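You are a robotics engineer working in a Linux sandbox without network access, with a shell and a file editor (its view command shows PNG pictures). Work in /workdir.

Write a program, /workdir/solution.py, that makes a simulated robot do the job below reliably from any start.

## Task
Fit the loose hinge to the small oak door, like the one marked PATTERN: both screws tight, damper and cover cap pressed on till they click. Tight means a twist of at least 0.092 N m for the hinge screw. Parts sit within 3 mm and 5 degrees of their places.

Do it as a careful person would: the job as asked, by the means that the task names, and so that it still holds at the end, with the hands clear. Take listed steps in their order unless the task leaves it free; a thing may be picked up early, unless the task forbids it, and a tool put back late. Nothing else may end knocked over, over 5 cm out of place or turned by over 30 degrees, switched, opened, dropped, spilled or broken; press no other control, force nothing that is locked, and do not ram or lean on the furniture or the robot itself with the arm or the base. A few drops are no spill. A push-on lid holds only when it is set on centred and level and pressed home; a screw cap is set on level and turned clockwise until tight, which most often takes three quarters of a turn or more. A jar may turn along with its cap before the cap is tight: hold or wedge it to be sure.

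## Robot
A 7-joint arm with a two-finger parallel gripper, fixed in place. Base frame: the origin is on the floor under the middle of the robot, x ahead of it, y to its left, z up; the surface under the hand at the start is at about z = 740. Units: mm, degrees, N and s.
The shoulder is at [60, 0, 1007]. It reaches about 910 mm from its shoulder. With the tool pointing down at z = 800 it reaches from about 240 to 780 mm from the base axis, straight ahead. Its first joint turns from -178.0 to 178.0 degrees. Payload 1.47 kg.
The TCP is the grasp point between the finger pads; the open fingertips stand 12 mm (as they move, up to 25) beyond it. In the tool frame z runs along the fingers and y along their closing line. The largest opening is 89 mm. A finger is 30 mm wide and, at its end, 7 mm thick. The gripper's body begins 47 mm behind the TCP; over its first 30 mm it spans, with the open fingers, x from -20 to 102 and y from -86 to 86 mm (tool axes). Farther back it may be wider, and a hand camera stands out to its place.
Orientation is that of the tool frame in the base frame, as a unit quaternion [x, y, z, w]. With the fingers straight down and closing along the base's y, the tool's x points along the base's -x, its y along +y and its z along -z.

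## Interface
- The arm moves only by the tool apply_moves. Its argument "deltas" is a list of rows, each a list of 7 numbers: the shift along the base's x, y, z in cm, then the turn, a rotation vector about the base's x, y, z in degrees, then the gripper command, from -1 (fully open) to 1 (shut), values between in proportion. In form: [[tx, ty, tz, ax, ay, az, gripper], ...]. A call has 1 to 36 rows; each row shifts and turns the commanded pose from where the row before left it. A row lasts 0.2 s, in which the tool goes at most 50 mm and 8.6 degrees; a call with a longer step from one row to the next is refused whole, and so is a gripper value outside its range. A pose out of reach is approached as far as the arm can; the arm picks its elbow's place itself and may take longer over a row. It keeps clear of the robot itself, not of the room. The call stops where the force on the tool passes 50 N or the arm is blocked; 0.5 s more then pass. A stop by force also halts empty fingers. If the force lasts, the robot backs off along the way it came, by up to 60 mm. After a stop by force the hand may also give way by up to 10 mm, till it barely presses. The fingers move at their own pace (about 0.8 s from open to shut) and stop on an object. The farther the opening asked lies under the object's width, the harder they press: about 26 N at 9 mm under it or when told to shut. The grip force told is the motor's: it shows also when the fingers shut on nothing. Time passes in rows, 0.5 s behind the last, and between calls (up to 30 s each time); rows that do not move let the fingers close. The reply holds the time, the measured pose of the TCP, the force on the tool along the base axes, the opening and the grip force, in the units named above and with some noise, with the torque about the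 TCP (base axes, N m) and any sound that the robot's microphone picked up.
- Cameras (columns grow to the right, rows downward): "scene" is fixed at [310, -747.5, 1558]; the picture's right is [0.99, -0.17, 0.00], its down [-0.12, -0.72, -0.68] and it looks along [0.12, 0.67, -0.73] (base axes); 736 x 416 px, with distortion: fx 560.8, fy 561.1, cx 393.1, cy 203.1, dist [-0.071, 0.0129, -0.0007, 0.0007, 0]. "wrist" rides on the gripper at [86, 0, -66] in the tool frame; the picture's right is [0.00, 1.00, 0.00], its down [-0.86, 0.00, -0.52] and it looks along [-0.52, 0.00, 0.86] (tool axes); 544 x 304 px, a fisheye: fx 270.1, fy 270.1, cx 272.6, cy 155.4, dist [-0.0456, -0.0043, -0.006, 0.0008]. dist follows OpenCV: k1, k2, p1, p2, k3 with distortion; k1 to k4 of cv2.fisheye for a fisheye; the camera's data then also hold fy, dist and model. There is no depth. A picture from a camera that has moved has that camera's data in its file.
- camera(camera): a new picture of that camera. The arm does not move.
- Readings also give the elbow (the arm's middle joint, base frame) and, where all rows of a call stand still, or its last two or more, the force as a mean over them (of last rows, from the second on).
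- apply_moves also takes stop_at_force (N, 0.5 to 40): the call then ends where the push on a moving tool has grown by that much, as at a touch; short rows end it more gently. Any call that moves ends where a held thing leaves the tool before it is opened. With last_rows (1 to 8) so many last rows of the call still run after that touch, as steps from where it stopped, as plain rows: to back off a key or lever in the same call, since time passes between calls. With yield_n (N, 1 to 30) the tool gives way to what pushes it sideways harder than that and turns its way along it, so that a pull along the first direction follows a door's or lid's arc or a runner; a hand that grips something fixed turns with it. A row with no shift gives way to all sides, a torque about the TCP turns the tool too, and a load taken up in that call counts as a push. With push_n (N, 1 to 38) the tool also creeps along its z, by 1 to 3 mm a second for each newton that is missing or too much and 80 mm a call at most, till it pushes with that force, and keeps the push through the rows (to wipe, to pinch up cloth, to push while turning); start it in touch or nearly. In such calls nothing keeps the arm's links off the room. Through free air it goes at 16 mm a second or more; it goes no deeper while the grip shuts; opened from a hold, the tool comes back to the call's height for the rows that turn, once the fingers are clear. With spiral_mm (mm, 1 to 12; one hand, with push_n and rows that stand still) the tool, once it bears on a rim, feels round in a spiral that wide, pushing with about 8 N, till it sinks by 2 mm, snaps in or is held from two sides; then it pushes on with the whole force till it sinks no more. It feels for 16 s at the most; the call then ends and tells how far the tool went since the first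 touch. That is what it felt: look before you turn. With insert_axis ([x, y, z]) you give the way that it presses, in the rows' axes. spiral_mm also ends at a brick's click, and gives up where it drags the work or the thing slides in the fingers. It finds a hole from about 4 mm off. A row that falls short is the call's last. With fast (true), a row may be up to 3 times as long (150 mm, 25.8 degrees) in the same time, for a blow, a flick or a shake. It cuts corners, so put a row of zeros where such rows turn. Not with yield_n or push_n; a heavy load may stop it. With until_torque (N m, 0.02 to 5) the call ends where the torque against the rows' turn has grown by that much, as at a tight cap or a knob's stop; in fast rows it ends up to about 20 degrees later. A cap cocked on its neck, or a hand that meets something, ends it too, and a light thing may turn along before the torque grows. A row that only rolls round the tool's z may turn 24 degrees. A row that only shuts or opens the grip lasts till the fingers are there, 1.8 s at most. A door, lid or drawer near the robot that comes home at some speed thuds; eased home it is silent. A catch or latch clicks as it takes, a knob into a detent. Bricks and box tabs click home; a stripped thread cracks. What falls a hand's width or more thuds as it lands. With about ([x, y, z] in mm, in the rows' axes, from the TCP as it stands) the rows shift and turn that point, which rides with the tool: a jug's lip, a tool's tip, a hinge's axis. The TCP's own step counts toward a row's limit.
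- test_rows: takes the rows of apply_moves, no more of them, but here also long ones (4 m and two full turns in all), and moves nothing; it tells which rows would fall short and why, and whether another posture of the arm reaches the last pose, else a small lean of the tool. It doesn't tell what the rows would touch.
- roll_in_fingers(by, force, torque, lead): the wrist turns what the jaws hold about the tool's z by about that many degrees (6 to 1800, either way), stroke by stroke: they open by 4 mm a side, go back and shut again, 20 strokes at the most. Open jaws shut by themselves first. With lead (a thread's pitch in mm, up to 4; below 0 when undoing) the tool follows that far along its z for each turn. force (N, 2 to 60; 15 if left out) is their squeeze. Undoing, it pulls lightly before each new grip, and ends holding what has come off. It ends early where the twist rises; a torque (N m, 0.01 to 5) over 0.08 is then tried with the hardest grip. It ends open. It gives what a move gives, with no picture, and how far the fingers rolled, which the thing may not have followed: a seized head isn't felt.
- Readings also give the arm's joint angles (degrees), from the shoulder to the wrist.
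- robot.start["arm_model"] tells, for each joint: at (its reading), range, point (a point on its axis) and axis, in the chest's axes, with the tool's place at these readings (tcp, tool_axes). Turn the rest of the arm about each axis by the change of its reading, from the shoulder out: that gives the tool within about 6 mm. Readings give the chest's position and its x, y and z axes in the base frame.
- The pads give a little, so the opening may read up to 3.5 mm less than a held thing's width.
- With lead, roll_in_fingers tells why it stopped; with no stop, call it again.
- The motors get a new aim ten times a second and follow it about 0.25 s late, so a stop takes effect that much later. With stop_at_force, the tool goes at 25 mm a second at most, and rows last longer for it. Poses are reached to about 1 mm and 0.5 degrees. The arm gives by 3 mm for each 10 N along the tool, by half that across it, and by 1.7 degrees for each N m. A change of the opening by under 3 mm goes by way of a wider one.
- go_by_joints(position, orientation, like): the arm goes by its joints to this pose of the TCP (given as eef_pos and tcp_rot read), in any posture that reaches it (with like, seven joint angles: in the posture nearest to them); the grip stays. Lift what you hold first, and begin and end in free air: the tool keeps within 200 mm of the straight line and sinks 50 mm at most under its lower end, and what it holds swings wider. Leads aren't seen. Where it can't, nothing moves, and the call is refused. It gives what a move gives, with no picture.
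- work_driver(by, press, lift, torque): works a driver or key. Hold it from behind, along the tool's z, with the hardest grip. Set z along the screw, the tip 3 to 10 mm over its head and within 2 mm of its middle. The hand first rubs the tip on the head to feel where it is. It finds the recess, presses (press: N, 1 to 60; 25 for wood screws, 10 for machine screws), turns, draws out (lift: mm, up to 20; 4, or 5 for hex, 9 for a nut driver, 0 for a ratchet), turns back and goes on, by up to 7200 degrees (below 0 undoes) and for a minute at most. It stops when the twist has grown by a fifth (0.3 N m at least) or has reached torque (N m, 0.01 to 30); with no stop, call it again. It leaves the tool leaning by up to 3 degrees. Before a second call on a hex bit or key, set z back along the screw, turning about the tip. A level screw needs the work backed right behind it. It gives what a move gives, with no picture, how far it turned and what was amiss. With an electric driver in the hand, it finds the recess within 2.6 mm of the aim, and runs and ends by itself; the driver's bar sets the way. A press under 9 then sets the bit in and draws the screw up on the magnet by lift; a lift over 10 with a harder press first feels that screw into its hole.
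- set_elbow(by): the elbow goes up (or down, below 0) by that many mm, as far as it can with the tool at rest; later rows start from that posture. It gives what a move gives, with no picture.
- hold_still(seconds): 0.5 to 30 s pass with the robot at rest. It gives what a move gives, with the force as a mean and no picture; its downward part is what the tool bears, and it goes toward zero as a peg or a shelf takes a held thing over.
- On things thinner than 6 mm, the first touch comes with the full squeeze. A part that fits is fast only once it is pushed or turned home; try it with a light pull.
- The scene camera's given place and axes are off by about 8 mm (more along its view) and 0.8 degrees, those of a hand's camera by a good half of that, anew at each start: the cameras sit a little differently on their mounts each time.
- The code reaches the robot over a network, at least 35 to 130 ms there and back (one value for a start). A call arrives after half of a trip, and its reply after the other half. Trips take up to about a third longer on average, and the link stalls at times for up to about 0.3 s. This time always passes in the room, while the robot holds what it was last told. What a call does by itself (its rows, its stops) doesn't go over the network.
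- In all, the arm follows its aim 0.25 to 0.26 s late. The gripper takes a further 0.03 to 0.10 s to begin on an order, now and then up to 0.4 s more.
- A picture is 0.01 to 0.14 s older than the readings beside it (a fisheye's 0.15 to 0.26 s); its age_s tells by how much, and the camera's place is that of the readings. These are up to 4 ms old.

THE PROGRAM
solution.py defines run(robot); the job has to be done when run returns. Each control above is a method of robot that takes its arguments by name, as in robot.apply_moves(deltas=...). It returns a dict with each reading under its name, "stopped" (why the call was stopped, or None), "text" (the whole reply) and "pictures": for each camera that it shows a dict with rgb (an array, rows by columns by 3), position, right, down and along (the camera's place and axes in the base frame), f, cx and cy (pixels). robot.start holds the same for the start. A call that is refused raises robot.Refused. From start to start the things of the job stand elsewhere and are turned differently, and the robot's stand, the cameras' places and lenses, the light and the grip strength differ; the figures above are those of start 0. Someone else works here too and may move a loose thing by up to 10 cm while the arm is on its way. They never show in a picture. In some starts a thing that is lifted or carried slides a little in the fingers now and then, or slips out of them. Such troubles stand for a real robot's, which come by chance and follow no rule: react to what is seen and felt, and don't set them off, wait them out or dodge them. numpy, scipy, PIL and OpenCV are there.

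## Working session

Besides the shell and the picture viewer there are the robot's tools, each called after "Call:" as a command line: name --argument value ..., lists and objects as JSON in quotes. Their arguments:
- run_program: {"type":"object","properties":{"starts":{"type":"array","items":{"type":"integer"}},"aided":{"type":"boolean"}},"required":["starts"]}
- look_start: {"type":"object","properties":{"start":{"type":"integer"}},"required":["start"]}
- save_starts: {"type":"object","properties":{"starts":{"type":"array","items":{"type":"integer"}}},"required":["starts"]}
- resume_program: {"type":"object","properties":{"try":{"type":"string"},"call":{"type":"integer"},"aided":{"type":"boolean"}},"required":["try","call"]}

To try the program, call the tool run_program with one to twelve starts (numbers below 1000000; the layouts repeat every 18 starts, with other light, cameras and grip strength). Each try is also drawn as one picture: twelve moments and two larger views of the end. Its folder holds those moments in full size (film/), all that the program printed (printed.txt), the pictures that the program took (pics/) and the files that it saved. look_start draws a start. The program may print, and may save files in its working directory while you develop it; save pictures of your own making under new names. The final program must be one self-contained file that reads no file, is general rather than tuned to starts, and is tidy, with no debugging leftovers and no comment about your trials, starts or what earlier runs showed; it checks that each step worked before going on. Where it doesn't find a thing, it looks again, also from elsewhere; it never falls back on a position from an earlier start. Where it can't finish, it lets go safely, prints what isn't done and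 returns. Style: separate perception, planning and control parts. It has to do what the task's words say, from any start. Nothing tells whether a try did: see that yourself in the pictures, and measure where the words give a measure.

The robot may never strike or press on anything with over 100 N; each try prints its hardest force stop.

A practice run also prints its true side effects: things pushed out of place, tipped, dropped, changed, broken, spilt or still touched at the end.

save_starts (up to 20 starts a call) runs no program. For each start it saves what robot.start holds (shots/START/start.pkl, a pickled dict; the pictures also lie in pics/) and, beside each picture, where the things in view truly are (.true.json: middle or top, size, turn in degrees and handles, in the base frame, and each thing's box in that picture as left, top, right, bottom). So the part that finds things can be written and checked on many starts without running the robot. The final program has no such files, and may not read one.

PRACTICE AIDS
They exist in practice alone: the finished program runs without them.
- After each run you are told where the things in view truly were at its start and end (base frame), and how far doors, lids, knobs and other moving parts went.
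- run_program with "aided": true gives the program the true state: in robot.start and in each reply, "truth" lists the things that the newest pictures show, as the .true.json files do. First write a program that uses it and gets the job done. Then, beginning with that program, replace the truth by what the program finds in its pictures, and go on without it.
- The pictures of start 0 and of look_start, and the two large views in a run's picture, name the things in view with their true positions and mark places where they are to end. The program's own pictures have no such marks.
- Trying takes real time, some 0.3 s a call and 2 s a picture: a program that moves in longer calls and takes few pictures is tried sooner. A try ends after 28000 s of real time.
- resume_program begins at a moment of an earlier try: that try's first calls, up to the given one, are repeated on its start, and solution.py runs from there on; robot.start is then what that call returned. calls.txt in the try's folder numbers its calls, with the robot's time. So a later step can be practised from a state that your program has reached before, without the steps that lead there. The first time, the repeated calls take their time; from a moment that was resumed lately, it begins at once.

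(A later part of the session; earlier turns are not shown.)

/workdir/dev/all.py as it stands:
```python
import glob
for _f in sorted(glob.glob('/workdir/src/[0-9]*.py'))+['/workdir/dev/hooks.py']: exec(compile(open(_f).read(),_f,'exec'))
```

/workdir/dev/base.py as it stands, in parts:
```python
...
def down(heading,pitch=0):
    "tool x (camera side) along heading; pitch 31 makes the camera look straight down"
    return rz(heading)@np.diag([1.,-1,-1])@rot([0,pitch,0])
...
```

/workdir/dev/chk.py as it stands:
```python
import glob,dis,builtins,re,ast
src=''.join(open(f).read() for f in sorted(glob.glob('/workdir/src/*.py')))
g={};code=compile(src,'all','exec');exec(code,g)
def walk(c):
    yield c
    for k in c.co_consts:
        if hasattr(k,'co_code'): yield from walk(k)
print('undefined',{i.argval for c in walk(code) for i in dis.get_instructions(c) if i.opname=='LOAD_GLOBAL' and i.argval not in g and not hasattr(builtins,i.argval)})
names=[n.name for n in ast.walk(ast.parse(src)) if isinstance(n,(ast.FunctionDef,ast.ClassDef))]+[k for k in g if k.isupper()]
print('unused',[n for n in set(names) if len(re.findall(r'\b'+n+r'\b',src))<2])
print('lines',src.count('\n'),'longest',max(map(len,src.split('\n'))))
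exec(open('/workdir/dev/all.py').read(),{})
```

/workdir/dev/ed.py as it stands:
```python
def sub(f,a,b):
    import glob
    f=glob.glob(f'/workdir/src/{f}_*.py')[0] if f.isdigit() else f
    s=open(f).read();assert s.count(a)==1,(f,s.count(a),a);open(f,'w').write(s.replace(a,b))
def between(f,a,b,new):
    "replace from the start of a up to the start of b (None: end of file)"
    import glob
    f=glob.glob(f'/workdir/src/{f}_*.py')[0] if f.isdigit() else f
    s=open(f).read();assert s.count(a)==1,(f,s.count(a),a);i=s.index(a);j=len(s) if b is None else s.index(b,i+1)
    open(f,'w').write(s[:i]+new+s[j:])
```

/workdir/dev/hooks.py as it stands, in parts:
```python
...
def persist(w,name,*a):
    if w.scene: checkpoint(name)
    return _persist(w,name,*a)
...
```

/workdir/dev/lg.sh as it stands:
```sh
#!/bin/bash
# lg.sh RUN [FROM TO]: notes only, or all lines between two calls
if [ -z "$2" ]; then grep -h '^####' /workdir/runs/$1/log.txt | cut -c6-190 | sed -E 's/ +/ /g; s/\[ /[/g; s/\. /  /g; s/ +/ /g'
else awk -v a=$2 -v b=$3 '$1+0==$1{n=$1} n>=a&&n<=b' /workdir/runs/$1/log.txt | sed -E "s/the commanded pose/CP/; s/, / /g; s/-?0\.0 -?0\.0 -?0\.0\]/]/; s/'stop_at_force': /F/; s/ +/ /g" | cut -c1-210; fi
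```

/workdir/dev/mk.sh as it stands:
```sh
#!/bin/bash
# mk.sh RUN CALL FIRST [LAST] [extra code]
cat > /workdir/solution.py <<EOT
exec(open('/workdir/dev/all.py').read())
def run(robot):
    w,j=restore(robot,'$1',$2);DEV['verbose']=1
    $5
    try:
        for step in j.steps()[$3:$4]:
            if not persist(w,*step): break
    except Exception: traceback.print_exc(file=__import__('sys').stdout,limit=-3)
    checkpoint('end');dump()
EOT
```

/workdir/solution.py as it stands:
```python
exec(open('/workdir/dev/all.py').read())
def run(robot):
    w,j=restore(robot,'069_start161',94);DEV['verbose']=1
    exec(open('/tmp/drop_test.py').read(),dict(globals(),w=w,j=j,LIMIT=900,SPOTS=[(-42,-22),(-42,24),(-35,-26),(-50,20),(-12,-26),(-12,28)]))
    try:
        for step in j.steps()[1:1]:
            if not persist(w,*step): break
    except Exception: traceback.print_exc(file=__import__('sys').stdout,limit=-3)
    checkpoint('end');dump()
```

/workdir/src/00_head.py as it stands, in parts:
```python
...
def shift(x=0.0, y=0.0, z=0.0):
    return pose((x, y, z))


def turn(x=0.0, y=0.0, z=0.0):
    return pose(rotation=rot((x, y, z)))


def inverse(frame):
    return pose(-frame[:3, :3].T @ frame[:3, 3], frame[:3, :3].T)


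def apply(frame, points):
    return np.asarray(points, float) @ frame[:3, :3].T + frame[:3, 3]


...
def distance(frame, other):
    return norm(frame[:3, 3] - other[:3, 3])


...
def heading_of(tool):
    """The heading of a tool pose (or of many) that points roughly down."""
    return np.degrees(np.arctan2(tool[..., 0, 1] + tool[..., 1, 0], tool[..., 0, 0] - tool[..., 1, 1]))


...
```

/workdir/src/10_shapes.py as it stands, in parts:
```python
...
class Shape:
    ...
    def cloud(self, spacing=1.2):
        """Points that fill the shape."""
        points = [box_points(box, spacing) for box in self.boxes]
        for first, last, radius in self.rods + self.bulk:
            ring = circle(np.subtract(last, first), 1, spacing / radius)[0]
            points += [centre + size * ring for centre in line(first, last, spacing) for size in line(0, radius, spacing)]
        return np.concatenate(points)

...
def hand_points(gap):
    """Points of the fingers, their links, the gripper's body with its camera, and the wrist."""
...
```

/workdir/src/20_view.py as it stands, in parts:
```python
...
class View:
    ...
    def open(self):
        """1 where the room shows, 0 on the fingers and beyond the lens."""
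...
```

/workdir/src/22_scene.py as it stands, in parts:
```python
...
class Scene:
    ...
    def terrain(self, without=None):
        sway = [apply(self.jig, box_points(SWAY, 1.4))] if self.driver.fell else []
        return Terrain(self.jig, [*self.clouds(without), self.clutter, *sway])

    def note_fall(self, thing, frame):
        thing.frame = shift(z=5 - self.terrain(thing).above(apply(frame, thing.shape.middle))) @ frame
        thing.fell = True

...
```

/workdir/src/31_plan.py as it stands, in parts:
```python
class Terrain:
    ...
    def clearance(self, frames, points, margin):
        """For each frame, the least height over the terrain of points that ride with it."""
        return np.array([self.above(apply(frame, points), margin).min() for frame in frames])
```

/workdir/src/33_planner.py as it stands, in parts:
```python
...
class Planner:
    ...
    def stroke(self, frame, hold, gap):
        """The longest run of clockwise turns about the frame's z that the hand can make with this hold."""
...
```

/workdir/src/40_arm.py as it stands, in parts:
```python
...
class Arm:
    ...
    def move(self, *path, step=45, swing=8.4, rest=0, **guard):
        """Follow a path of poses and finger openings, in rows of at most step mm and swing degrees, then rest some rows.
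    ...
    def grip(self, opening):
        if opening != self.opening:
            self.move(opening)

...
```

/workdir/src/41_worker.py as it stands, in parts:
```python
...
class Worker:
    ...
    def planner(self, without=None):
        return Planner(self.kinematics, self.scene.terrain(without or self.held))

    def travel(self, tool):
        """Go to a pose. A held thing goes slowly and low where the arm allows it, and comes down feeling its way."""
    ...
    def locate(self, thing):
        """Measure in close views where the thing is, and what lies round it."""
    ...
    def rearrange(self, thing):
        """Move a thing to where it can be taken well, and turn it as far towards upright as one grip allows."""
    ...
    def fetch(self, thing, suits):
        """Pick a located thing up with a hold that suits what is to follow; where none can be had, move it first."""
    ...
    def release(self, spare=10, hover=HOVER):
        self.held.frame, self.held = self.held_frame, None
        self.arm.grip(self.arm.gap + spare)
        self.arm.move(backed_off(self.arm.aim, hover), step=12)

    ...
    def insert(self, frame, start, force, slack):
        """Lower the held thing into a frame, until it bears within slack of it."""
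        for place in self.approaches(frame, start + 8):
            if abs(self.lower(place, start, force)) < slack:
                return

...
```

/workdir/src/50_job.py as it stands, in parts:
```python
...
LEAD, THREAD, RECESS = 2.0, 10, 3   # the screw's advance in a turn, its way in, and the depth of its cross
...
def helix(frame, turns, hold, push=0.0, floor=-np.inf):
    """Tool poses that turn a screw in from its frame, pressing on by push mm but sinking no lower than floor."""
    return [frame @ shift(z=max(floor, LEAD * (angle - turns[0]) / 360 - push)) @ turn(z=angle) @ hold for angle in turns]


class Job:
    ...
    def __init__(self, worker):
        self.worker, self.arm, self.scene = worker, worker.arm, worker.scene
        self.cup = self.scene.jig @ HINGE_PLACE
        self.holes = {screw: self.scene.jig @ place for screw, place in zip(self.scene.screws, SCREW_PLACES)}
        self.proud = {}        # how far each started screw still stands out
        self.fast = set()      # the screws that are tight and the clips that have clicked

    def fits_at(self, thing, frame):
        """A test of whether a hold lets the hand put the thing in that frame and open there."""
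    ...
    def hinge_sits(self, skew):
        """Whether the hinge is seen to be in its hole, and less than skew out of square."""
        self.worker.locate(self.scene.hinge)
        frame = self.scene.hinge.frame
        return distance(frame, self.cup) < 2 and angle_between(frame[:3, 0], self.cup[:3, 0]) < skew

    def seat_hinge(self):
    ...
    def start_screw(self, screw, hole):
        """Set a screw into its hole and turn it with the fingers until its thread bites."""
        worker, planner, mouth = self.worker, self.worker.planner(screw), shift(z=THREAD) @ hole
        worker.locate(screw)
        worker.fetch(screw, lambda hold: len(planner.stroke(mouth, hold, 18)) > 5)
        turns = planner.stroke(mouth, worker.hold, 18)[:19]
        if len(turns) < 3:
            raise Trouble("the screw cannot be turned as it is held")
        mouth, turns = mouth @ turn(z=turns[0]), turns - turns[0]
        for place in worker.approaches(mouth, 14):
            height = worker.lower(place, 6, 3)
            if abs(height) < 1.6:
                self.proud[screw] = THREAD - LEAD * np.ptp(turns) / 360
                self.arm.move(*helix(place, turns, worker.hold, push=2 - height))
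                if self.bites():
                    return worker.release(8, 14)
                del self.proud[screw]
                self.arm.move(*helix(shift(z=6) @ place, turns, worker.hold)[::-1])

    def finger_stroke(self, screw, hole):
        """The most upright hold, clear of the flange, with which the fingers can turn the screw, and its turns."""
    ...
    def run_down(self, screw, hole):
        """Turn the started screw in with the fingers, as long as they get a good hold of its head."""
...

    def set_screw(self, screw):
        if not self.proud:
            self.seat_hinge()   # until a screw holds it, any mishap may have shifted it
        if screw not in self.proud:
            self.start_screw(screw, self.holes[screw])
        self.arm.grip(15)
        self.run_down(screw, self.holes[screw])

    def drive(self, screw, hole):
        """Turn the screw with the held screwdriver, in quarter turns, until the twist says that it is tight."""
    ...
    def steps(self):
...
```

```bash
cd /workdir; dev/lg.sh 071_start161 | grep -v "grip screw None" | cut -c1-150; grep -h "drag screw" -A9 runs/071_start161/log.txt | grep -A3 -E "drag screw|'stop_at_force': 4" | grep -E "drag|force" | sed -E 's/ +/ /g; s/q \[[-0-9, ]*\] //' | cut -c1-170
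```

```text
[94] == get clock 145.9 real 0
[103] examine screw at [-94 -205 8.] 1.92 [-0 0 0.] mid [-92.5 -205.4 8.3] true [-92 -204.8 7.9] yaw 162 tilt 0
[103] grip screw (array([5.8, -1.6, 18.5, -15 , 0 , -0 ]), 9, 12, -10)
[107] shows screw True 0.61 mid [-92.5 -205.4 8.3] true [-92 -204.8 7.9] yaw 162 tilt 0
[114] == drop -42 -22 clock 172.3 real 16
[126] examine screw at [-43 -22 17.] 2.73 [3 0 0.] mid [-42.9 -22.5 20.3] true [-41.9 -21.8 19.9] yaw 170 tilt 0
[126] drag screw (0, -86)
[145] examine screw at [-42 -38 20.] 1.90 [-77 80 0.] mid [-38.6 -27.6 15.9] true [-37.9 -27.8 14.9] yaw 157 tilt 79
[145] drag screw (0, -102)
[165] examine screw at [-42 -43 16.] 1.86 [-3 0 180.] mid [-37.7 -42.6 20.3] true [-36.9 -41.8 19.9] yaw -126 tilt 180
[165] drag screw (0, -102)
[185] examine screw at [-41 -57 20.] 1.57 [77 80 -0.] mid [-41.1 -58.3 15.9] true [-40.9 -57.8 14.9] yaw 132 tilt 79
[185] grip screw (array([-21.3, 2 , -3.1, -87.7, -12.8, 79.7]), 18, 12, 74)
[190] shows screw True 0.42 mid [-41.1 -58.3 15.9] true [-40.9 -57.8 14.9] yaw 132 tilt 79
[197] lower screw -0.3 [0.37 -0.13] 
[211] examine screw at [-140 -98 4.] 1.58 [143 80 0.] mid [-138.8 -98.9 3.9] true [-138.9 -97.8 2.9] yaw -162 tilt 79
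[211] grip screw (array([-18.6, -0 , 15.3, 180 , 20 , -0 ]), 9, 12, 60)
[215] shows screw True 0.27 mid [-138.8 -98.9 3.9] true [-138.9 -97.8 2.9] yaw -162 tilt 79
[224] == drop -42 24 clock 330.8 real 104
[234] examine screw at [-42 24 17.] 1.95 [-0 0 0.] mid [-41.9 23.3 20.3] true [-41.9 24.2 19.9] yaw -162 tilt 0
[234] drag screw (0, 86)
[252] examine screw at [-40 38 21.] none true [-41.9 31.2 14.9] yaw -175 tilt 79
[264] cands screw 0.97 [6 29 34.] 0.82 [-0 -23 34.]
[273] examine screw at [6 29 34.] 1.18 [-16 80 0.] mid [6.7 28.2 34.3] true [-41.9 31.2 14.9] yaw -175 tilt 79
[286] examine screw at [-1 -23 34.] 0.94 [176 80 0.] mid [7 -26.3 34.3] true [-41.9 31.2 14.9] yaw -175 tilt 79
[316] cands screw 0.98 [-43 31 16.] 0.86 [8 28 34.] 0.64 [3 -27 34.] 0.42 [460 409 4.]
[325] examine screw at [-43 31 16.] 1.26 [90 80 -0.] mid [-42.3 30.6 15.9] true [-41.9 31.2 14.9] yaw -175 tilt 79
[334] examine screw at [8 28 34.] 1.16 [-10 80 0.] mid [6.7 28.2 34.3] true [-41.9 31.2 14.9] yaw -175 tilt 79
[347] examine screw at [3 -27 34.] 0.95 [176 80 0.] mid [7.4 -26.4 34.3] true [-41.9 31.2 14.9] yaw -175 tilt 79
[356] examine screw at [460 409 4.] none true [-41.9 31.2 14.9] yaw -175 tilt 79
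[388] cands screw 1.06 [-43 30 16.] 0.85 [6 28 34.] 0.68 [3 -26 34.] 0.45 [26 -269 4.]
[398] examine screw at [-43 30 16.] 1.46 [90 80 -0.] mid [-42.3 30.6 15.9] true [-41.9 31.2 14.9] yaw -175 tilt 79
[398] drag screw (0, 86)
[416] examine screw at [-42 45 16.] 1.38 [90 80 -0.] mid [-42 43.1 15.9] true [-41.9 43.2 14.9] yaw -177 tilt 79
[428] cands screw 1.00 [5 28 34.] 0.89 [-2 -22 34.]
[437] examine screw at [5 28 34.] 1.17 [-177 80 0.] mid [6.6 28.5 34.3] true [-41.9 43.2 14.9] yaw -177 tilt 79
[448] examine screw at [-1 -22 34.] 0.98 [3 80 -0.] mid [4.6 -27.4 34.3] true [-41.9 43.2 14.9] yaw -177 tilt 79
[478] cands screw 0.86 [-42 43 16.] 0.85 [7 28 34.] 0.78 [-2 -23 34.]
[487] examine screw at [-42 43 16.] 1.69 [90 80 -0.] mid [-42.3 43 15.9] true [-41.9 43.2 14.9] yaw -177 tilt 79
[487] grip screw (array([-21.2, -0 , -2.8, -90 , -0 , 80 ]), 18, 12, 71)
[493] shows screw True 0.56 mid [-42.3 43 15.9] true [-41.9 43.2 14.9] yaw -177 tilt 79
[500] lower screw 0.1 [-0.05 0.87] 
[514] examine screw at [-140 -99 4.] 1.67 [143 80 0.] mid [-138.9 -99.7 3.9] true [-138.9 -98.8 2.9] yaw -125 tilt 79
[514] grip screw (array([-18.6, -0 , 15.3, 180 , 20 , -0 ]), 9, 12, 60)
[518] shows screw True 0.21 mid [-138.9 -99.7 3.9] true [-138.9 -98.8 2.9] yaw -125 tilt 79
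While trying to drop -42 24: it slipped out of the fingers.
[539] examine screw at [-140 -100 5.] 1.64 [143 80 0.] mid [-140.9 -98.2 3.9] true [-140.9 -97.8 2.9] yaw -125 tilt 79
[539] grip screw (array([-18.6, -0 , 15.3, 180 , 20 , -0 ]), 9, 12, 60)
[543] shows screw True 0.41 mid [-140.9 -98.2 3.9] true [-140.9 -97.8 2.9] yaw -125 tilt 79
[548] REFUSED go_by_joints it found no way there; nothing moved
[553] == drop -35 -26 clock 772.1 real 380
[565] examine screw at [-35 -27 17.] 2.67 [-0 0 0.] mid [-37.1 -27.6 20.3] true [-35.9 -26.8 19.9] yaw -75 tilt 0
[565] grip screw (array([-2.8, -12.6, 13.9, 0 , 0 , 24 ]), 9, 6, 93)
[571] shows screw True 0.79 mid [-37.1 -27.6 20.3] true [-35.9 -26.8 19.9] yaw -75 tilt 0
While trying to drop -35 -26: the fingers did not get down to the screw.
[587] examine screw at [-37 -28 20.] 1.55 [90 80 -0.] mid [-36.2 -20.5 15.9] true [-35.9 -19.8 14.9] yaw -39 tilt 79
[587] drag screw (0, -102)
[607] examine screw at [-39 -35 16.] 1.47 [-0 0 180.] mid [-40.4 -22.1 20.3] true [-37.9 -26.8 14.9] yaw -141 tilt 79
[607] drag screw (0, -102)
[630] examine screw at [-44 -37 20.] 1.79 [94 80 0.] mid [-38.6 -27.3 15.9] true [-37.9 -26.8 14.9] yaw -141 tilt 79
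[630] drag screw (0, -102)
[652] examine screw at [-42 -41 17.] 1.51 [100 80 0.] mid [-40.9 -51.3 15.9] true [-40.9 -50.8 14.9] yaw -162 tilt 79
[652] grip screw (array([-21.2, 0.9, -2.6, -91.8, 9.8, 79.8]), 18, 12, 72)
[657] shows screw True 0.37 mid [-40.9 -51.3 15.9] true [-40.9 -50.8 14.9] yaw -162 tilt 79
[665] lower screw 0.2 [-0.25 -0.57] 
[679] examine screw at [-139 -98 4.] 1.59 [133 80 0.] mid [-138.4 -99.8 3.9] true [-138.9 -98.8 2.9] yaw -123 tilt 79
[679] grip screw (array([-21.2, 0.3, -2.8, 163.2, 79.6, -16.5]), 9, 12, 38)
[685] shows screw True 0.28 mid [-138.4 -99.8 3.9] true [-138.9 -98.8 2.9] yaw -123 tilt 79
[692] lower screw -0.3 [0.44 0.52] 
[706] examine screw at [-140 -98 4.] 1.68 [146 80 0.] mid [-140.3 -97.7 3.9] true [-140.9 -97.8 2.9] yaw -113 tilt 79
[706] grip screw (array([-18.6, -0 , 15.3, 180 , 20 , -0 ]), 9, 12, 60)
[710] shows screw True 0.27 mid [-140.3 -97.7 3.9] true [-140.9 -97.8 2.9] yaw -113 tilt 79
[715] REFUSED go_by_joints it found no way there; nothing moved
[720] == drop -50 20 clock 1001.9 real 499
[730] examine screw at [-50 20 17.] none true [-40.9 15.2 14.9] yaw -83 tilt 79
[742] cands screw 0.84 [-32 417 4.] 0.80 [-2 -21 34.] 0.63 [-112 -194 4.]
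[751] examine screw at [-32 417 4.] 0.72 [130 80 -0.] mid [-35 403.3 3.9] true [-40.9 15.2 14.9] yaw -83 tilt 79
[762] examine screw at [-2 -21 34.] 0.92 [176 80 0.] mid [7.2 -23.2 34.3] true [-40.9 15.2 14.9] yaw -83 tilt 79
[792] cands screw 0.88 [8 28 34.] 0.87 [-42 15 16.] 0.74 [6 -27 34.] 0.47 [-355 -98 4.]
[803] examine screw at [8 28 34.] 1.19 [-170 80 0.] mid [7.2 28.1 34.3] true [-40.9 15.2 14.9] yaw -83 tilt 79
[812] examine screw at [-42 15 16.] 1.44 [-27 80 0.] mid [-42.3 15.3 15.9] true [-40.9 15.2 14.9] yaw -83 tilt 79
[812] drag screw None
While trying to drop -50 20: the screw cannot be gripped where it is.
[823] examine screw at [-42 15 16.] 1.46 [-30 80 0.] mid [-42.2 15.3 15.9] true [-40.9 15.2 14.9] yaw -83 tilt 79
[823] drag screw None
While trying to drop -50 20: the screw cannot be gripped where it is.
[834] examine screw at [-42 15 16.] 1.45 [-27 80 0.] mid [-42.4 15.1 15.9] true [-40.9 15.2 14.9] yaw -83 tilt 79
[834] drag screw None
While trying to drop -50 20: the screw cannot be gripped where it is.
[845] examine screw at [-42 15 16.] 1.41 [-30 80 0.] mid [-42.3 15.4 15.9] true [-40.9 15.2 14.9] yaw -83 tilt 79
[845] drag screw None
While trying to drop -50 20: the screw cannot be gripped where it is.
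[847] == get clock 1165.8 real 599
[858] examine screw at [-120 -204 8.] 1.84 [-3 0 0.] mid [-118.9 -203.7 8.3] true [-119 -202.8 7.9] yaw -118 tilt 0
[858] grip screw (array([4.2, -4.2, 18.5, -45 , 0 , -0 ]), 9, 12, -10)
[862] shows screw True 0.59 mid [-118.9 -203.7 8.3] true [-119 -202.8 7.9] yaw -118 tilt 0
[869] == drop -12 -26 clock 1193.5 real 615
[881] examine screw at [-13 -26 35.] 2.27 [-3 0 0.] mid [-13.6 -26.3 38.7] true [-12.9 -25.8 38.9] yaw -70 tilt 0
[881] grip screw (array([-0 , -6 , 18.5, -90 , 0 , 0 ]), 9, 12, -10)
[886] shows screw True 0.77 mid [-13.6 -26.3 38.7] true [-12.9 -25.8 38.9] yaw -70 tilt 0
[893] == drop -12 28 clock 1225.0 real 633
[903] examine screw at [-12 28 35.] 2.11 [106 80 0.] mid [-15.4 36.1 34.3] true [-14.9 37.2 34.9] yaw 13 tilt 78
[903] grip screw (array([-18.9, 0.5, 10.4, -158.1, 79.2, 21.6]), 9, 12, 45)
[907] shows screw True 0.51 mid [-15.4 36.1 34.3] true [-14.9 37.2 34.9] yaw 13 tilt 78
[914] lower screw -0.7 [0.68 -0.26] 
[928] examine screw at [-139 -98 3.] 1.66 [143 80 0.] mid [-139.7 -99.2 3.9] true [-139.9 -98.8 2.9] yaw 49 tilt 79
[928] grip screw (array([-18.6, -0 , 15.3, 180 , 20 , -0 ]), 9, 12, 60)
[932] shows screw True 0.28 mid [-139.7 -99.2 3.9] true [-139.9 -98.8 2.9] yaw 49 tilt 79
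[936] == end clock 1284.5 real 667
#### [126] drag screw (0, -86)
131 197.2 apply 16 [-0.2, -0.0, -8.9, 0.1, -0.1, 0.1] {'stop_at_force': 4} -> [-42.6, -26.7, 53.2] hd -0 F [0.0, 0.2, 0.6] Mz 0.03 gap 0.0 ['stopped in row 16: force r']
133 200.6 apply 10 [2.0, -29.9, 0.0, 0.0, 0.0, 0.0] {'stop_at_force': 10} -> [-41.2, -55.7, 52.0] hd -0 F [0.2, -0.4, -0.9] Mz -0.04 gap 0.0 
#### [145] drag screw (0, -102)
150 226.7 apply 15 [-0.0, 0.2, -8.5, 0.0, 0.0, -0.0] {'stop_at_force': 4} -> [-34.9, -31.9, 45.2] hd 90 F [-0.6, 0.5, -0.1] Mz -0.03 gap 0.1 ['stopped in row 14: force r'
152 230.1 apply 10 [-6.1, -29.4, 0.0, 0.0, 0.0, 0.0] {'stop_at_force': 10} -> [-40.9, -61.7, 43.5] hd 90 F [-0.5, 0.0, -0.5] Mz 0.01 gap 0.1 
#### [165] drag screw (0, -102)
170 255.3 apply 16 [0.2, -0.1, -9.0, -0.0, 0.0, 0.1] {'stop_at_force': 4} -> [-34.1, -32.8, 53.4] hd 90 F [-0.4, 0.0, 0.9] Mz 0.0 gap 0.0 ['stopped in row 13: force r']
172 258.7 apply 10 [-6.1, -29.4, 0.0, 0.0, 0.0, 0.0] {'stop_at_force': 10} -> [-40.6, -62.2, 51.5] hd 90 F [0.0, 0.1, 0.5] Mz 0.0 gap 0.0 
#### [234] drag screw (0, 86)
239 352.5 apply 17 [0.6, 0.1, -9.0, 0.0, 0.1, 0.1] {'stop_at_force': 4} -> [-40.9, 26.0, 53.2] hd -0 F [-0.1, 0.1, -0.3] Mz 0.0 gap 0.0 ['stopped in row 14: force r']
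241 355.9 apply 10 [2.0, 29.9, 0.0, 0.0, 0.0, 0.0] {'stop_at_force': 10} -> [-38.9, 56.0, 52.5] hd -0 F [-0.3, -0.6, 0.1] Mz 0.0 gap 0.0 
#### [398] drag screw (0, 86)
403 570.2 apply 16 [-0.0, -0.0, -8.9, 0.1, 0.0, 0.1] {'stop_at_force': 4} -> [-41.7, 32.0, 44.8] hd -0 F [1.3, 0.0, 0.9] Mz 0.02 gap 0.0 ['stopped in row 16: force r']
405 573.6 apply 10 [2.0, 29.9, 0.0, 0.0, 0.0, 0.0] {'stop_at_force': 10} -> [-40.7, 61.1, 44.4] hd 0 F [0.6, -1.5, 3.8] Mz -0.02 gap 0.0 
#### [587] drag screw (0, -102)
592 824.4 apply 16 [0.1, 0.2, -8.6, 0.0, 0.0, -0.0] {'stop_at_force': 4} -> [-38.1, -26.9, 45.2] hd 90 F [-0.2, -0.5, -0.2] Mz -0.01 gap 0.0 ['stopped in row 9: force ro'
594 827.8 apply 10 [-6.1, -29.4, 0.0, 0.0, 0.0, 0.0] {'stop_at_force': 10} -> [-44.2, -55.6, 43.5] hd 90 F [-1.0, -0.3, -0.5] Mz 0.04 gap 0.0 
#### [607] drag screw (0, -102)
613 853.3 apply 16 [-0.1, -0.7, -8.8, 0.1, 0.0, -0.1] {'stop_at_force': 4} -> [-37.6, -32.3, 49.0] hd -75 F [0.1, 0.5, 0.3] Mz 0.02 gap 0.1 
615 856.9 apply 10 [-6.1, -29.4, 0.0, 0.0, 0.0, 0.0] {'stop_at_force': 10} -> [-44.7, -61.1, 47.6] hd -75 F [-0.4, -0.1, 0.0] Mz 0.01 gap 0.1 
#### [630] drag screw (0, -102)
635 885.0 apply 16 [-0.1, 0.0, -8.9, -0.1, 0.0, 0.0] {'stop_at_force': 4} -> [-36.3, -29.4, 45.0] hd -75 F [1.0, 0.0, 1.0] Mz 0.03 gap 0.0 ['stopped in row 16: force r']
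637 888.4 apply 10 [-6.1, -29.4, 0.0, -0.0, 0.0, 0.0] {'stop_at_force': 10} -> [-42.7, -57.9, 45.0] hd -75 F [-0.2, 1.5, 2.3] Mz -0.01 gap 0.0 
#### [812] drag screw None
#### [823] drag screw None
#### [834] drag screw None
#### [845] drag screw None
```

```bash
cd /workdir; cat src/21_parts.py
```

```text
def disc(radius, thickness=-1):
    size = int(np.ceil(radius))
    return cv2.circle(np.zeros((2 * size + 1,) * 2, np.uint8), (size, size), int(round(radius)), 1, thickness)


def brass_cue(colours, scale):
    """A small yellow spot with grey all round it: the adjusting screw on the hinge's arm."""
    yellow = blur(colours[..., 1], 0.8 * scale)
    return (yellow - cv2.dilate(yellow, disc(6.5 * scale, 1))) / 0.12


def blue_cue(colours, scale):
    return blur(np.clip((-colours[..., 1] - colours[..., 2] - 0.2) / 0.25, 0, 1), 6 * scale)


def orange_cue(colours, scale):
    return blur(np.clip(np.minimum(colours[..., 2] - 0.38, colours[..., 1] - 0.15) / 0.12, 0, 1), 11 * scale)


def patches(image, length):
    """What is left of the image without all that runs on straight for the given length."""
    size, background = int(length / 2), 0
    for angle in np.radians(np.arange(0, 180, 15)):
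        end = np.rint(size * np.array([np.cos(angle), np.sin(angle)])).astype(int)
        bar = cv2.line(np.zeros((2 * size + 1,) * 2, np.uint8), size - end, size + end, 1)
        background = np.maximum(background, cv2.morphologyEx(image, cv2.MORPH_OPEN, bar))
    return np.maximum(image - background, 0)


def greyness(colours):
    return np.clip((0.25 - norm(colours[..., 1:])) / 0.1, 0, 1)


def dark_cue(colours, scale):
    """A grey patch of the cap's size that is darker than the surface round it."""
    dark = patches(6 - blur(colours[..., 0], scale), 52 * scale)
    return 1.5 * blur(np.minimum(dark / 0.3, 1) * greyness(colours), 7 * scale)


def glint_cue(colours, scale):
    """A small patch of fine grey detail."""
    detail = blur(norm(colours - blur(colours, 1.5 * scale)), 1.5 * scale)
    return blur(np.clip((patches(detail, 26 * scale) - 0.005) / 0.04, 0, 1.5) * greyness(colours), 2.5 * scale)


def spot(views, cue, heights, plausible):
    """Points that stand out by the cue in several views, best first, with their votes."""
    maps, points = [], []
    for view in views:
        scale = view.focal[0] * -view.frame[2, 2] / (view.eye[2] - heights[0] - 10)
        response = (cue(view.true_colours, scale) * view.open).astype(np.float32)
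        rows, columns = np.nonzero((response == cv2.dilate(response, np.ones((9, 9)))) & (response > 0.1))
        best = np.argsort(-response[rows, columns])[:60]
        rays = view.rays(np.vstack([np.c_[columns[best], rows[best]], view.centre]))
        points.append(view.eye + rays[:, None] * ((heights - view.eye[2]) / rays[:, 2:])[..., None])
        maps.append(np.clip(response, 0, 1))
    points = np.concatenate(points).reshape(-1, 3)
    points = points[plausible(points)]
    weights = np.array([view.sample(view.open, points) * view.scale(points) ** 2 for view in views])
    weights /= weights.max(0) + 1e-9
    values = np.sqrt([view.sample(response, points) for view, response in zip(views, maps)])
    votes = ((weights * values).sum(0) / np.maximum(weights.sum(0) + 0.2, 2)) ** 2
    found = []
    while len(found) < 8 and votes.max(initial=0) > 0.06:
        found.append((points[votes.argmax()], votes.max()))
        votes[norm((points - found[-1][0])[:, :2]) < 14] = 0
    return found


def table_tint(views, jig):
    """The tint that the bare table has in these pictures."""
    points = apply(jig, box_points((-250, 300, -100, 400, 0, 0), 20))
    points = points[Terrain(jig).above(points, 30) > -1]
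    tints = np.concatenate([view.sample(view.colours, points)[view.sample(view.open, points) == 1] for view in views])
    return np.median(tints, 0) * np.float32([0, 1, 1])


def vividness(views, points):
    """How yellow or red the points look at the least."""
    return np.min([view.sample(view.true_colours[..., 1:].max(2) * view.open, points) for view in views], 0)


def best_views(views, point, terrain, count=5):
    """The nearest views that have the point in sight."""
    clear = [view for view in views if view.sample(view.open, point) > 0.5
             and terrain.above(line(point + 5 * Z, view.eye, 4)).min() > 0]
    return sorted(clear, key=lambda view: -view.scale(point))[:count]


def best_of(shape, groups, views, slack, spread):
    """Align the best frames out of groups of similar ones; returns the best score and its frame."""
    scores = [edge_scores(shape, frames, views, slack) for frames in groups]
    results = []
    for index in np.argsort([-score.max() for score in scores])[:4]:
        frame = align(shape, groups[index][scores[index].argmax()], views, spread, np.linspace(1 + 2 * slack, 1, 5))
        results.append((edge_scores(shape, [frame], views)[0], frame))
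    return max(results, key=score_of)


def fit_hinge(views, brass, _floor):
    """The hinge's score and frame, given the place of its brass screw."""
    leans = [turn(z=yaw) @ turn(y=pitch) @ turn(x=roll) @ shift(50, 0, -21.4)
             for yaw in (-4, 0, 4) for pitch in (10, 0, -8, -16, -26) for roll in range(-36, 37, 12)]
    groups = [pose(brass) @ turn(z=heading) @ np.array(leans) for heading in range(0, 360, 12)]
    return best_of(HINGE, groups, views, 1.2, (3, 3, 3, 10, 10, 5))


def driver_in_stand(stand, views):
    """The frame of the screwdriver that is down in its stand, or stuck on the way in."""
    seated = align(DRIVER, stand, views, (0.2, 0.2, 0, 1.5, 1.5, 10), (8, 6, 4, 3, 2, 1), stand @ shift(z=30))
    depths = np.array([shift(z=-depth) for depth in range(2, STAND_DEPTH - 8, 3)])
    groups = [stand @ shift(z=STAND_DEPTH) @ turn(x, y) @ depths for x, y in itertools.product(range(-21, 22, 3), repeat=2)]
    score, stuck = best_of(DRIVER, groups, views, 2, (5, 5, 5, 3, 3, 10))
    return stuck if distance(stuck, stand) > 8 and score > edge_scores(DRIVER, [seated], views)[0] + 0.2 else seated


def fallen_driver(handle, views):
    """The frame of the screwdriver that lies or leans with its handle round a point."""
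    leans = [turn(y=lean) @ shift(x, y, -z) for lean in range(50, 116, 4) for x in (-8, 0, 8) for y in (-3, 0, 3)
             for z in range(115, 166, 10)]
    groups = np.array([pose(handle) @ turn(z=heading) @ np.array(leans) for heading in range(0, 360, 4)])
    frame = max((best_of(DRIVER, third, views, 2, (8, 8, 8, 5, 5, 5)) for third in np.split(groups, 3)), key=score_of)[1]
    return pose(frame[:3, 3]) @ turn(z=bearing(frame[:3, 2])) @ turn(y=angle_between(frame[:3, 2], Z))


def fit_driver(stand, views, handle, _floor):
    """The screwdriver's score and frame, given a point in its handle."""
    *aside, height = apply(inverse(stand), handle)
    standing = height > 105 and norm(aside) < 18 + (height - 105) / 2
    frame = driver_in_stand(stand, views) if standing else fallen_driver(handle, views)
    return edge_scores(DRIVER, [frame], views)[0], frame


def resting(shape, rest):
    """The frame of a shape that rests, turned by rest, on the plane z = 0 with its middle over the origin."""
    return shift(*-apply(rest, shape.middle)[:2], -apply(rest, shape.cloud())[:, 2].min()) @ rest


def level_shifts(radius, step):
    return np.array([pose(offset) for offset in box_points((-radius, radius) * 2 + (0, 0), step)[::2]])


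def fit_clip(shape, radius, views, point, floor):
    """The score and frame of the damper or cap that rests on the floor within radius of the point.

    Where close views fit no level rest, it may be propped up on something.
    """
    feet, slack = level_shifts(radius, radius / 7) @ shift(*point[:2], floor), radius / 14
    groups = [feet @ turn(z=heading) @ resting(shape, rest) for rest in RESTS[shape] for heading in range(0, 360, 10)]
    level = best_of(shape, groups, views, slack, (3, 3, 0, 0, 0, 10))
    if level[0] > 0.55 or views[0].scale(point) < 1.1:
        return level
    groups.sort(key=lambda frames: -edge_scores(shape, frames, views, slack).max())
    rests = [frames[0, :3, :3] for frames in groups[:30]]
    groups = [feet @ resting(shape, pose(rotation=rot(lean * axis) @ rest))
              for rest in rests for axis in rest.T if abs(axis[2]) < 0.5 for lean in (-36, -24, -12, 12, 24, 36)]
    score, propped = best_of(shape, groups, views, slack, (3, 3, 2, 8, 8, 10))
    return max(level, (score - 0.15, propped), key=score_of)


SCREW_CORE = np.concatenate([circle(Z, radius, 2)[0] + height * Z for height, radius in (
    (-13.5, 1.8), (-11, 1.8), (-8.5, 1.8), (-6, 1.8), (-3.5, 1.8), (-1, 3.9), (0, 3.9), (1, 3.7), (1.5, 2))])


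def screw_scorer(views, point):
    """Scores frames near the point by their edges and by the shine of bare metal, which a shadow lacks."""
    shines = []
    for view in views:
        bright = cv2.morphologyEx(view.colours[..., 0], cv2.MORPH_TOPHAT, disc(5 * view.scale(point)))
        shines.append(np.clip((bright - 0.03) / 0.2, 0, 1) * greyness(view.true_colours) * view.open)

    def scores(frames, slack=0.3):
        cores = np.array([apply(frame, SCREW_CORE) for frame in frames])
        shine = np.mean([view.sample(image, cores).mean(1) for view, image in zip(views, shines)], 0)
        return edge_scores(SCREW, frames, views, slack) + shine

    return scores


def fit_screw(views, point, floor):
    """The score and frame of a screw that stands, lies or, less likely, stands on its head on a level floor near the point."""
    scores, feet = screw_scorer(views, point), level_shifts(8.5, 1.4) @ shift(*point[:2], floor)

    def best(frames):
        return max(zip(scores(frames), frames), key=score_of)

    def polished(frame):
        anchor = pose(apply(frame, SCREW.middle))
        return best(np.concatenate([level_shifts(1.2, 0.35) @ anchor @ turn(z=yaw) @ inverse(anchor) @ frame
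                                    for yaw in (-6, -3, 0, 3, 6)]))

    standing, inverted = (polished(best(feet @ resting(SCREW, rest))[1]) for rest in (turn(), UPSIDE_DOWN))
    lying = max((best(feet @ turn(z=heading) @ resting(SCREW, SCREW_LYING)) for heading in range(0, 360, 10)), key=score_of)
    return max(standing, polished(lying[1]), (inverted[0] - 0.15, inverted[1]), key=score_of)
```

```bash
cd /workdir; cat > t2.py <<'E'
import sys;sys.path.insert(0,'dev')
from ed import *
sub('50','''        self.fast = set()      # the screws that are tight and the clips that have clicked
''','''        self.fast = set()      # the screws that are tight and the clips that have clicked
        self.vain_fetches = 0  # how often in a row the screw could not be got into the hand
''')
sub('50','''        worker.locate(screw)
        worker.fetch(screw, lambda hold: len(planner.stroke(mouth, hold, 18)) > 5)
''','''        self.vain_fetches += 1
        worker.locate(screw)
        worker.fetch(screw, lambda hold: len(planner.stroke(mouth, hold, 18)) > 5)
        self.vain_fetches = 0
''')
sub('50','''    def set_screw(self, screw):
        if not self.proud:
''','''    def uncover(self, screw):
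        """Take the hinge out again, and bring a screw that has rolled under its arm into the open."""
        if self.hinge_sits(180):
            self.worker.rearrange(self.scene.hinge)
        self.worker.locate(screw)
        self.worker.rearrange(screw)
        self.vain_fetches = 0

    def set_screw(self, screw):
        if not self.proud:
            if self.vain_fetches > 1 and screw.frame is not None and distance(screw.frame, self.cup) < 70:
                self.uncover(screw)
''')
E
python3 t2.py; python3 dev/chk.py; ls runs/071_start161/*.pkl; dev/mk.sh 071_start161 847 1 2 "DEV['limit']=600;DEV['t0']=time.time();DEV['verbose']=0"; tail -3 runs/071_start161/calls.txt; grep -n "1165.8" runs/071_start161/calls.txt
```

```text
undefined set()
unused []
lines 1965 longest 130
runs/071_start161/cal.pkl
runs/071_start161/pics.pkl
runs/071_start161/state_114.pkl
runs/071_start161/state_224.pkl
runs/071_start161/state_553.pkl
runs/071_start161/state_720.pkl
runs/071_start161/state_847.pkl
runs/071_start161/state_869.pkl
runs/071_start161/state_893.pkl
runs/071_start161/state_936.pkl
runs/071_start161/state_94.pkl
934 1282.3 s apply_moves
935 1283.3 s apply_moves
936 1284.5 s apply_moves
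847:847 1165.8 s apply_moves
```

```bash
cd /workdir; cat > /tmp/under_test.py <<'E'
DEV['limit']=900;DEV['t0']=time.time();DEV['verbose']=0
s=w.scene.screws[0]
persist(w,'get',lambda:(w.locate(s),w.fetch(s,lambda h:True)),3)
T=w.scene.jig@shift(-42,-3,60)@turn(z=-heading_of(w.hold))@w.hold
pts=np.vstack([hand_points(20),apply(inverse(w.hold),s.shape.cloud(8))])
T=shift(z=8-w.planner().terrain.clearance([T],pts,1.5)[0])@T
w.travel(T);w.release()
persist(w,*j.steps()[0])
w.scene.note_fall(s,w.scene.jig@shift(6,24,55))
E
dev/mk.sh 069_start161 45 1 2 "exec(open('/tmp/under_test.py').read(),dict(globals(),w=w,j=j))"
```

```text
(no output)
```

Call:
resume_program --try "069_start161" --call 45 --aided true

```text
start 161: the program ran to its end; ended at 1338 s after 925 calls; force stops 0; side effects: none; picture: runs/072_start161/film.png
truly, at the start (base frame, mm): loose cup hinge middle [794.0, 131.0, 751.0], turned 122.0 degrees; hinge screw middle [435.0, -378.0, 748.0], turned -118.0 degrees; hinge screw middle [462.0, -380.0, 748.0], turned 162.0 degrees; clip-on damper middle [465.0, 101.0, 750.0], turned -150.0 degrees; hinge cover cap middle [509.0, 207.0, 746.0], turned -30.0 degrees; orange cross screwdriver middle [589.0, -305.0, 833.0], turned 0.0 degrees; yellow plug middle [562.0, -391.0, 746.0], turned -176.0 degrees; red plug middle [563.0, -450.0, 746.0], turned -135.0 degrees
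truly, at the end (base frame, mm): loose cup hinge middle [518.0, -176.0, 776.0], turned -90.0 degrees; hinge screw middle [435.0, -378.0, 748.0], turned -118.0 degrees; hinge screw middle [560.0, -151.0, 773.0], turned 76.0 degrees; hinge cover cap middle [509.0, 207.0, 746.0], turned -30.0 degrees; orange cross screwdriver middle [589.0, -305.0, 833.0], turned 0.0 degrees; yellow plug middle [562.0, -391.0, 746.0], turned -176.0 degrees; red plug middle [563.0, -450.0, 746.0], turned -135.0 degrees; red link lead middle [505.0, -562.0, 743.0]
While trying to set the first screw: the screw is no longer where it was.
While trying to set the first screw: the fingers did not get hold of the screw.
Traceback (most recent call last):
  File "/workdir/src/50_job.py", line 132, in run_down
    self.arm.move(shift(z=-4) @ back[-1], 0, *forth, 15, *back, step=4, swing=swing)
    ~~~~~~~~~~~~~^^^^^^^^^^^^^^^^^^^^^^^^^^^^^^^^^^^^^^^^^^^^^^^^^^^^^^^^^^^^^^^^^^^
  File "/workdir/src/40_arm.py", line 73, in move
    if not self._take(self.robot.apply_moves(deltas=rows, **guard), tools, bool(guard)):
                      ~~~~~~~~~~~~~~~~~~~~~~^^^^^^^^^^^^^^^^^^^^^^
  File "/workdir/dev/hooks.py", line 18, in call
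    if time.time()-DEV['t0']>DEV.get('limit',2700): raise KeyError('dev time limit')
                                                    ^^^^^^^^^^^^^^^^^^^^^^^^^^^^^^^^
KeyError: 'dev time limit'
```

```bash
cd /workdir; dev/lg.sh 072_start161 | grep -v "grip screw None" | sed 's/ true.*yaw.*tilt.*//' | cut -c1-120
```

```text
[45] == get clock 74.7 real 0
[54] examine screw at [-94 -205 8.] 2.02 [-0 0 0.] mid [-92.5 -205.6 8.3]
[54] grip screw (array([5.8, -1.6, 18.5, -15 , 0 , -0 ]), 9, 12, -10)
[58] shows screw True 0.58 mid [-92.5 -205.6 8.3]
[65] == seat the hinge clock 101.3 real 17
[75] examine hinge at [238 306 11.] 1.91 [-147.7 -14.4 -0.1] mid [238.7 305.6 10.7]
[75] grip hinge (array([-37.5, -0 , 35.2, 180 , -30 , 0 ]), 18, 16, 30)
[79] shows hinge True 1.17 mid [238.7 305.6 10.7]
[85] shows hinge True 0.91 mid [-35 0.5 59.8]
[87] lower hinge -0.4 [0.67 0.49] 
[101] examine hinge at [-35 0 36.] 1.85 [-0.2 0 0.4] mid [-35.7 0.4 36.2]
[102] == set the first screw clock 159.4 real 55
[111] examine hinge at [-36 0 36.] 1.84 [-0.1 -0.1 0.2] mid [-35.7 0.4 36 ]
[120] examine screw at [6 24 38.] 1.10 [-17 80 0.] mid [5.8 27.9 34.3]
[132] cands screw 1.04 [6 29 34.] 0.84 [-1 -23 34.]
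[141] examine screw at [6 29 34.] 1.17 [-174 80 0.] mid [7.8 27.7 34.3]
[156] examine screw at [-1 -23 34.] 0.97 [-177 80 0.] mid [6.4 -27.8 34.3]
[186] cands screw 0.83 [8 28 34.] 0.66 [5 -27 34.] 0.34 [458 408 4.]
[196] examine screw at [8 28 34.] 1.22 [-177 80 0.] mid [8 27.6 34.3]
[209] examine screw at [5 -27 34.] 0.89 [170 80 0.] mid [7 -27.1 34.3]
[218] examine screw at [458 408 4.] none
[250] cands screw 0.75 [8 28 34.] 0.71 [-2 -23 34.]
[260] examine screw at [8 28 34.] 1.19 [-177 80 0.] mid [7.8 27.9 34.3]
[275] examine screw at [-2 -23 34.] 1.00 [-0 80 -0.] mid [4.6 -27.5 34.3]
[275] grip screw (array([-24.9, -1.9, -2.9, -72.5, 34.3, 91.4]), 18, 12, 91)
[279] shows screw False 0.17 mid [8 27.6 34.3]
[289] examine screw at [8 28 34.] 1.12 [-7 80 0.] mid [6.5 28.6 34.3]
[301] cands screw 1.03 [6 28 34.] 0.89 [-1 -24 34.]
[310] examine screw at [6 28 34.] 1.20 [-4 80 0.] mid [6.4 28.4 34.3]
[323] examine screw at [-1 -23 34.] 1.06 [-177 80 0.] mid [6.1 -27.6 34.3]
[353] cands screw 0.90 [7 28 34.] 0.77 [-1 -23 34.]
[362] examine screw at [7 28 34.] 1.14 [-3 80 -0.] mid [6.8 28.3 34.3]
[375] examine screw at [-1 -23 34.] 0.92 [-174 80 0.] mid [7.7 -25.1 34.3]
[405] cands screw 0.87 [7 29 34.] 0.80 [-3 -21 34.] 0.50 [-348 -106 4.] 0.44 [-57 361 4.]
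[416] examine screw at [7 29 34.] 1.18 [-14 80 0.] mid [6.9 28.3 34.3]
[427] examine screw at [-3 -21 34.] 0.98 [6 80 -0.] mid [4.6 -27.4 34.3]
[438] examine screw at [-348 -106 4.] none
[449] examine screw at [-57 361 4.] none
While trying to set the first screw: the screw is no longer where it was.
[461] examine hinge at [-36 0 36.] 1.95 [-0.2 0.1 0.4] mid [-35.6 0.3 36.3]
[470] examine screw at [6 28 34.] 1.14 [-176 80 -0.] mid [6.7 28.4 34.3]
[482] cands screw 1.03 [6 28 34.] 0.80 [-1 -23 34.] 0.52 [-54 355 4.]
[491] examine screw at [6 28 34.] 1.13 [-3 80 -0.] mid [6.4 28.4 34.3]
[504] examine screw at [-1 -23 34.] 0.97 [180 80 0.] mid [6.3 -27.4 34.3]
[534] cands screw 0.93 [7 28 34.] 0.75 [-2 -23 34.]
[544] examine screw at [7 28 34.] 1.19 [-3 80 -0.] mid [6.5 28.4 34.3]
[557] examine screw at [-2 -23 34.] 0.98 [-174 80 0.] mid [7.2 -27.8 34.3]
[587] cands screw 0.88 [6 28 34.] 0.86 [-2 -22 34.] 0.51 [27 -266 8.] 0.50 [464 -242 4.]
[597] examine screw at [6 28 34.] 1.18 [180 80 0.] mid [8.3 28.7 37 ]
[608] examine screw at [-2 -22 34.] 1.00 [10 80 -0.] mid [4.6 -27.7 34.3]
[619] examine screw at [27 -266 8.] 0.73 [-6 0 0.] mid [25.7 -269.5 8.3]
[630] examine screw at [463 -242 4.] none
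[630] grip screw (array([-27.5, 7 , -4.5, -146.8, -77.9, 133 ]), 10, 6, 89)
[634] shows screw True 0.41 mid [6.5 28.4 34.3]
While trying to set the first screw: the fingers did not get hold of the screw.
[651] examine hinge at [-36 0 36.] 1.96 [-0.1 0.1 0.2] mid [-35.7 0.4 36.3]
[651] grip hinge (array([-35., 0., 31., 0., 0., -0.]), 18, 16, 4)
[655] shows hinge True 1.15 mid [-35.7 0.4 36.3]
[661] lower hinge -0.5 [-0.35 0.22] 
[673] examine screw at [6 28 34.] none
[685] cands screw 1.05 [-38 6 16.] 1.04 [-188 -168 4.] 0.57 [-54 356 4.]
[694] examine screw at [-38 6 16.] 1.35 [60 80 -0.] mid [-37 6 15.9]
[703] examine screw at [-188 -168 4.] none
[733] cands screw 0.89 [-38 6 16.] 0.84 [-208 -113 4.] 0.42 [465 318 4.] 0.37 [461 412 4.]
[743] examine screw at [-38 6 16.] 1.09 [57 80 -0.] mid [-37.4 6 15.9]
[752] examine screw at [-208 -113 4.] none
[763] examine screw at [465 318 4.] none
[772] examine screw at [461 412 4.] none
[804] cands screw 0.98 [-38 6 16.] 0.46 [-49 363 8.] 0.43 [463 307 4.] 0.30 [-23 377 4.]
[814] examine screw at [-38 6 16.] 1.23 [57 80 -0.] mid [-37.4 5.9 15.9]
[824] examine screw at [-49 363 8.] none
[833] examine screw at [463 307 4.] none
[842] examine screw at [-23 377 4.] none
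[842] grip screw (array([-21.7, 5 , -5.2, -84.3, -29.5, 78.5]), 18, 12, 75)
[848] shows screw True 0.33 mid [-37 6 15.9]
[856] lower screw 0.1 [-0.08 -0.28] 
[868] examine hinge at [-188 -123 11.] 1.87 [105.5 -14.3 0.4] mid [-188.5 -122.2 11 ]
[868] grip hinge (array([-42., 0., 31., 180., 0., 0.]), 18, 16, 0)
[873] shows hinge True 0.93 mid [-188.5 -122.2 11 ]
[879] shows hinge True 0.99 mid [-35.6 -1.4 59 ]
[881] lower hinge 0.4 [0.29 -0.33] 
[893] examine hinge at [-35 -0 37.] 1.97 [-0 0.1 0.3] mid [-35.3 -0.5 36.1]
[902] examine screw at [-139 45 4.] 1.88 [37 80 -0.] mid [-142.8 42.6 3.9]
[902] grip screw (array([-21.2, -0.3, -2.8, 16.8, -79.6, -16.5]), 9, 12, 38)
[906] shows screw True 0.45 mid [-142.8 42.6 3.9]
[913] lower screw 0.1 [-0.08 -1.05] 
[927] examine screw at [-140 -98 4.] 1.62 [-166 80 -0.] mid [-140.9 -97.8 3.9]
[927] grip screw (array([-18.6, -0 , 15.3, 180 , 20 , -0 ]), 9, 12, 60)
[933] shows screw True 0.27 mid [-140.9 -97.8 3.9]
[941] shows screw True 0.48 mid [4.4 23.9 52.3]
[943] lower screw 3.3 [0.35 -0.66] 
[945] lower screw 3.4 [-0.08 -0.04] 
[948] lower screw 3.5 [-0.46 -0.29] 
[951] lower screw 3.5 [-0.2 -0.33] 
[954] lower screw 0.5 [0.74 -0.34] 
[957] bites True
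[960] finger pitch 0 stroke 135
[970] == end clock 1331.9 real 901
```

```bash
cd /workdir; cat > t2.py <<'E'
import sys;sys.path.insert(0,'dev')
from ed import *
between('50','    def uncover(self','    def drive(','''    def take_out(self, screw, hole):
        """Turn a started screw out again with the fingers, and put it aside."""
        hold, turns = self.finger_stroke(screw, hole)
        self.arm.grip(15)
        self.worker.travel(shift(z=THREAD + 8) @ hole @ turn(z=turns[-1]) @ hold)
        while self.proud[screw] < THREAD + 2:
            level = shift(z=max(0, min(self.proud[screw], THREAD) - 5)) @ hole
            back, forth = helix(level, turns[::-1], hold), helix(shift(z=5) @ level, turns, hold)
            self.arm.move(back[0], 0, *back, 15, *forth, step=4)
            self.proud[screw] += LEAD * np.ptp(turns) / 360
        screw.frame = shift(z=THREAD) @ hole
        del self.proud[screw]
        self.worker.rearrange(screw)

    def uncover(self, screw):
        """Take the hinge off again, and bring a screw that has rolled under its arm into the open."""
        for started in list(self.proud):
            self.take_out(started, self.holes[started])
        if self.hinge_sits(180):
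            self.worker.rearrange(self.scene.hinge)
        self.worker.locate(screw)
        self.worker.rearrange(screw)
        self.vain_fetches = 0

    def set_screw(self, screw):
        if self.vain_fetches > 1 + len(self.proud) and screw.frame is not None and distance(screw.frame, self.cup) < 60:
            self.uncover(screw)
        if not self.proud:
            self.seat_hinge()   # until a screw holds it, any mishap may have shifted it
        if screw not in self.proud:
            self.start_screw(screw, self.holes[screw])
        self.arm.grip(15)
        self.run_down(screw, self.holes[screw])

''')
E
python3 t2.py; python3 dev/chk.py; sed -n '/def steps/,/^def persist/p' src/50_job.py
```

```text
undefined set()
unused []
lines 1981 longest 130
    def steps(self):
        return [("seat the hinge", self.seat_hinge),
                ("set the first screw", partial(self.set_screw, self.scene.screws[0])),
                ("set the second screw", partial(self.set_screw, self.scene.screws[1])),
                ("square the hinge", self.square_hinge),
                ("tighten the screws", self.tighten),
                ("put the screwdriver back", self.put_driver_back),
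                ("check the fixed hinge", self.check_hinge),
                ("press the damper on", partial(self.clip_on, self.scene.damper, DAMPER_PLACE)),
                ("press the cover cap on", partial(self.clip_on, self.scene.cap, CAP_PLACE))]


def persist(worker, name, step, tries=15):
```

```bash
cd /workdir; cat > t2.py <<'E'
import sys;sys.path.insert(0,'dev')
from ed import *
between('50','    def set_screw(self','    def drive(','''    def set_screws(self, count):
        """Start the screws and run them down, until the first count of them are."""
        while screw := next((screw for screw in self.scene.screws[:count] if screw not in self.down), None):
            if self.vain_fetches > 1 + len(self.proud) and screw.frame is not None and distance(screw.frame, self.cup) < 60:
                self.uncover(screw)
            if not self.proud:
                self.seat_hinge()   # until a screw holds it, any mishap may have shifted it
            if screw not in self.proud:
                self.start_screw(screw, self.holes[screw])
            self.arm.grip(15)
            self.run_down(screw, self.holes[screw])
            self.down.add(screw)

''')
sub('50','''        self.fast = set()  ''','''        self.down = set()      # the screws that the fingers have run down
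        self.fast = set()  ''')
sub('50','''        hold, turns = self.finger_stroke(screw, hole)
        self.arm.grip(15)
''','''        hold, turns = self.finger_stroke(screw, hole)
        self.down.discard(screw)
        self.arm.grip(15)
''')
sub('50','partial(self.set_screw, self.scene.screws[0])','partial(self.set_screws, 1)')
sub('50','partial(self.set_screw, self.scene.screws[1])','partial(self.set_screws, 2)')
E
python3 t2.py; python3 dev/chk.py
cat > /tmp/under_test.py <<'E'
DEV['limit']=700;DEV['t0']=time.time();DEV['verbose']=0
j.down=set(j.proud)
s=w.scene.screws[1]
def put():
    w.locate(s);w.fetch(s,lambda h:True)
    T=w.scene.jig@shift(-42,-20,60)@turn(z=-heading_of(w.hold))@w.hold
    pts=np.vstack([hand_points(20),apply(inverse(w.hold),s.shape.cloud(8))])
    T=shift(z=3-w.planner().terrain.clearance([T],pts,1.5)[0])@T
    w.travel(T);w.release();w.scene.note_fall(s,s.frame)
persist(w,'put',put,3)
j.vain_fetches=3
E
dev/mk.sh 069_start161 157 2 3 "exec(open('/tmp/under_test.py').read(),dict(globals(),w=w,j=j))"
```

```text
undefined set()
unused []
lines 1986 longest 130
```

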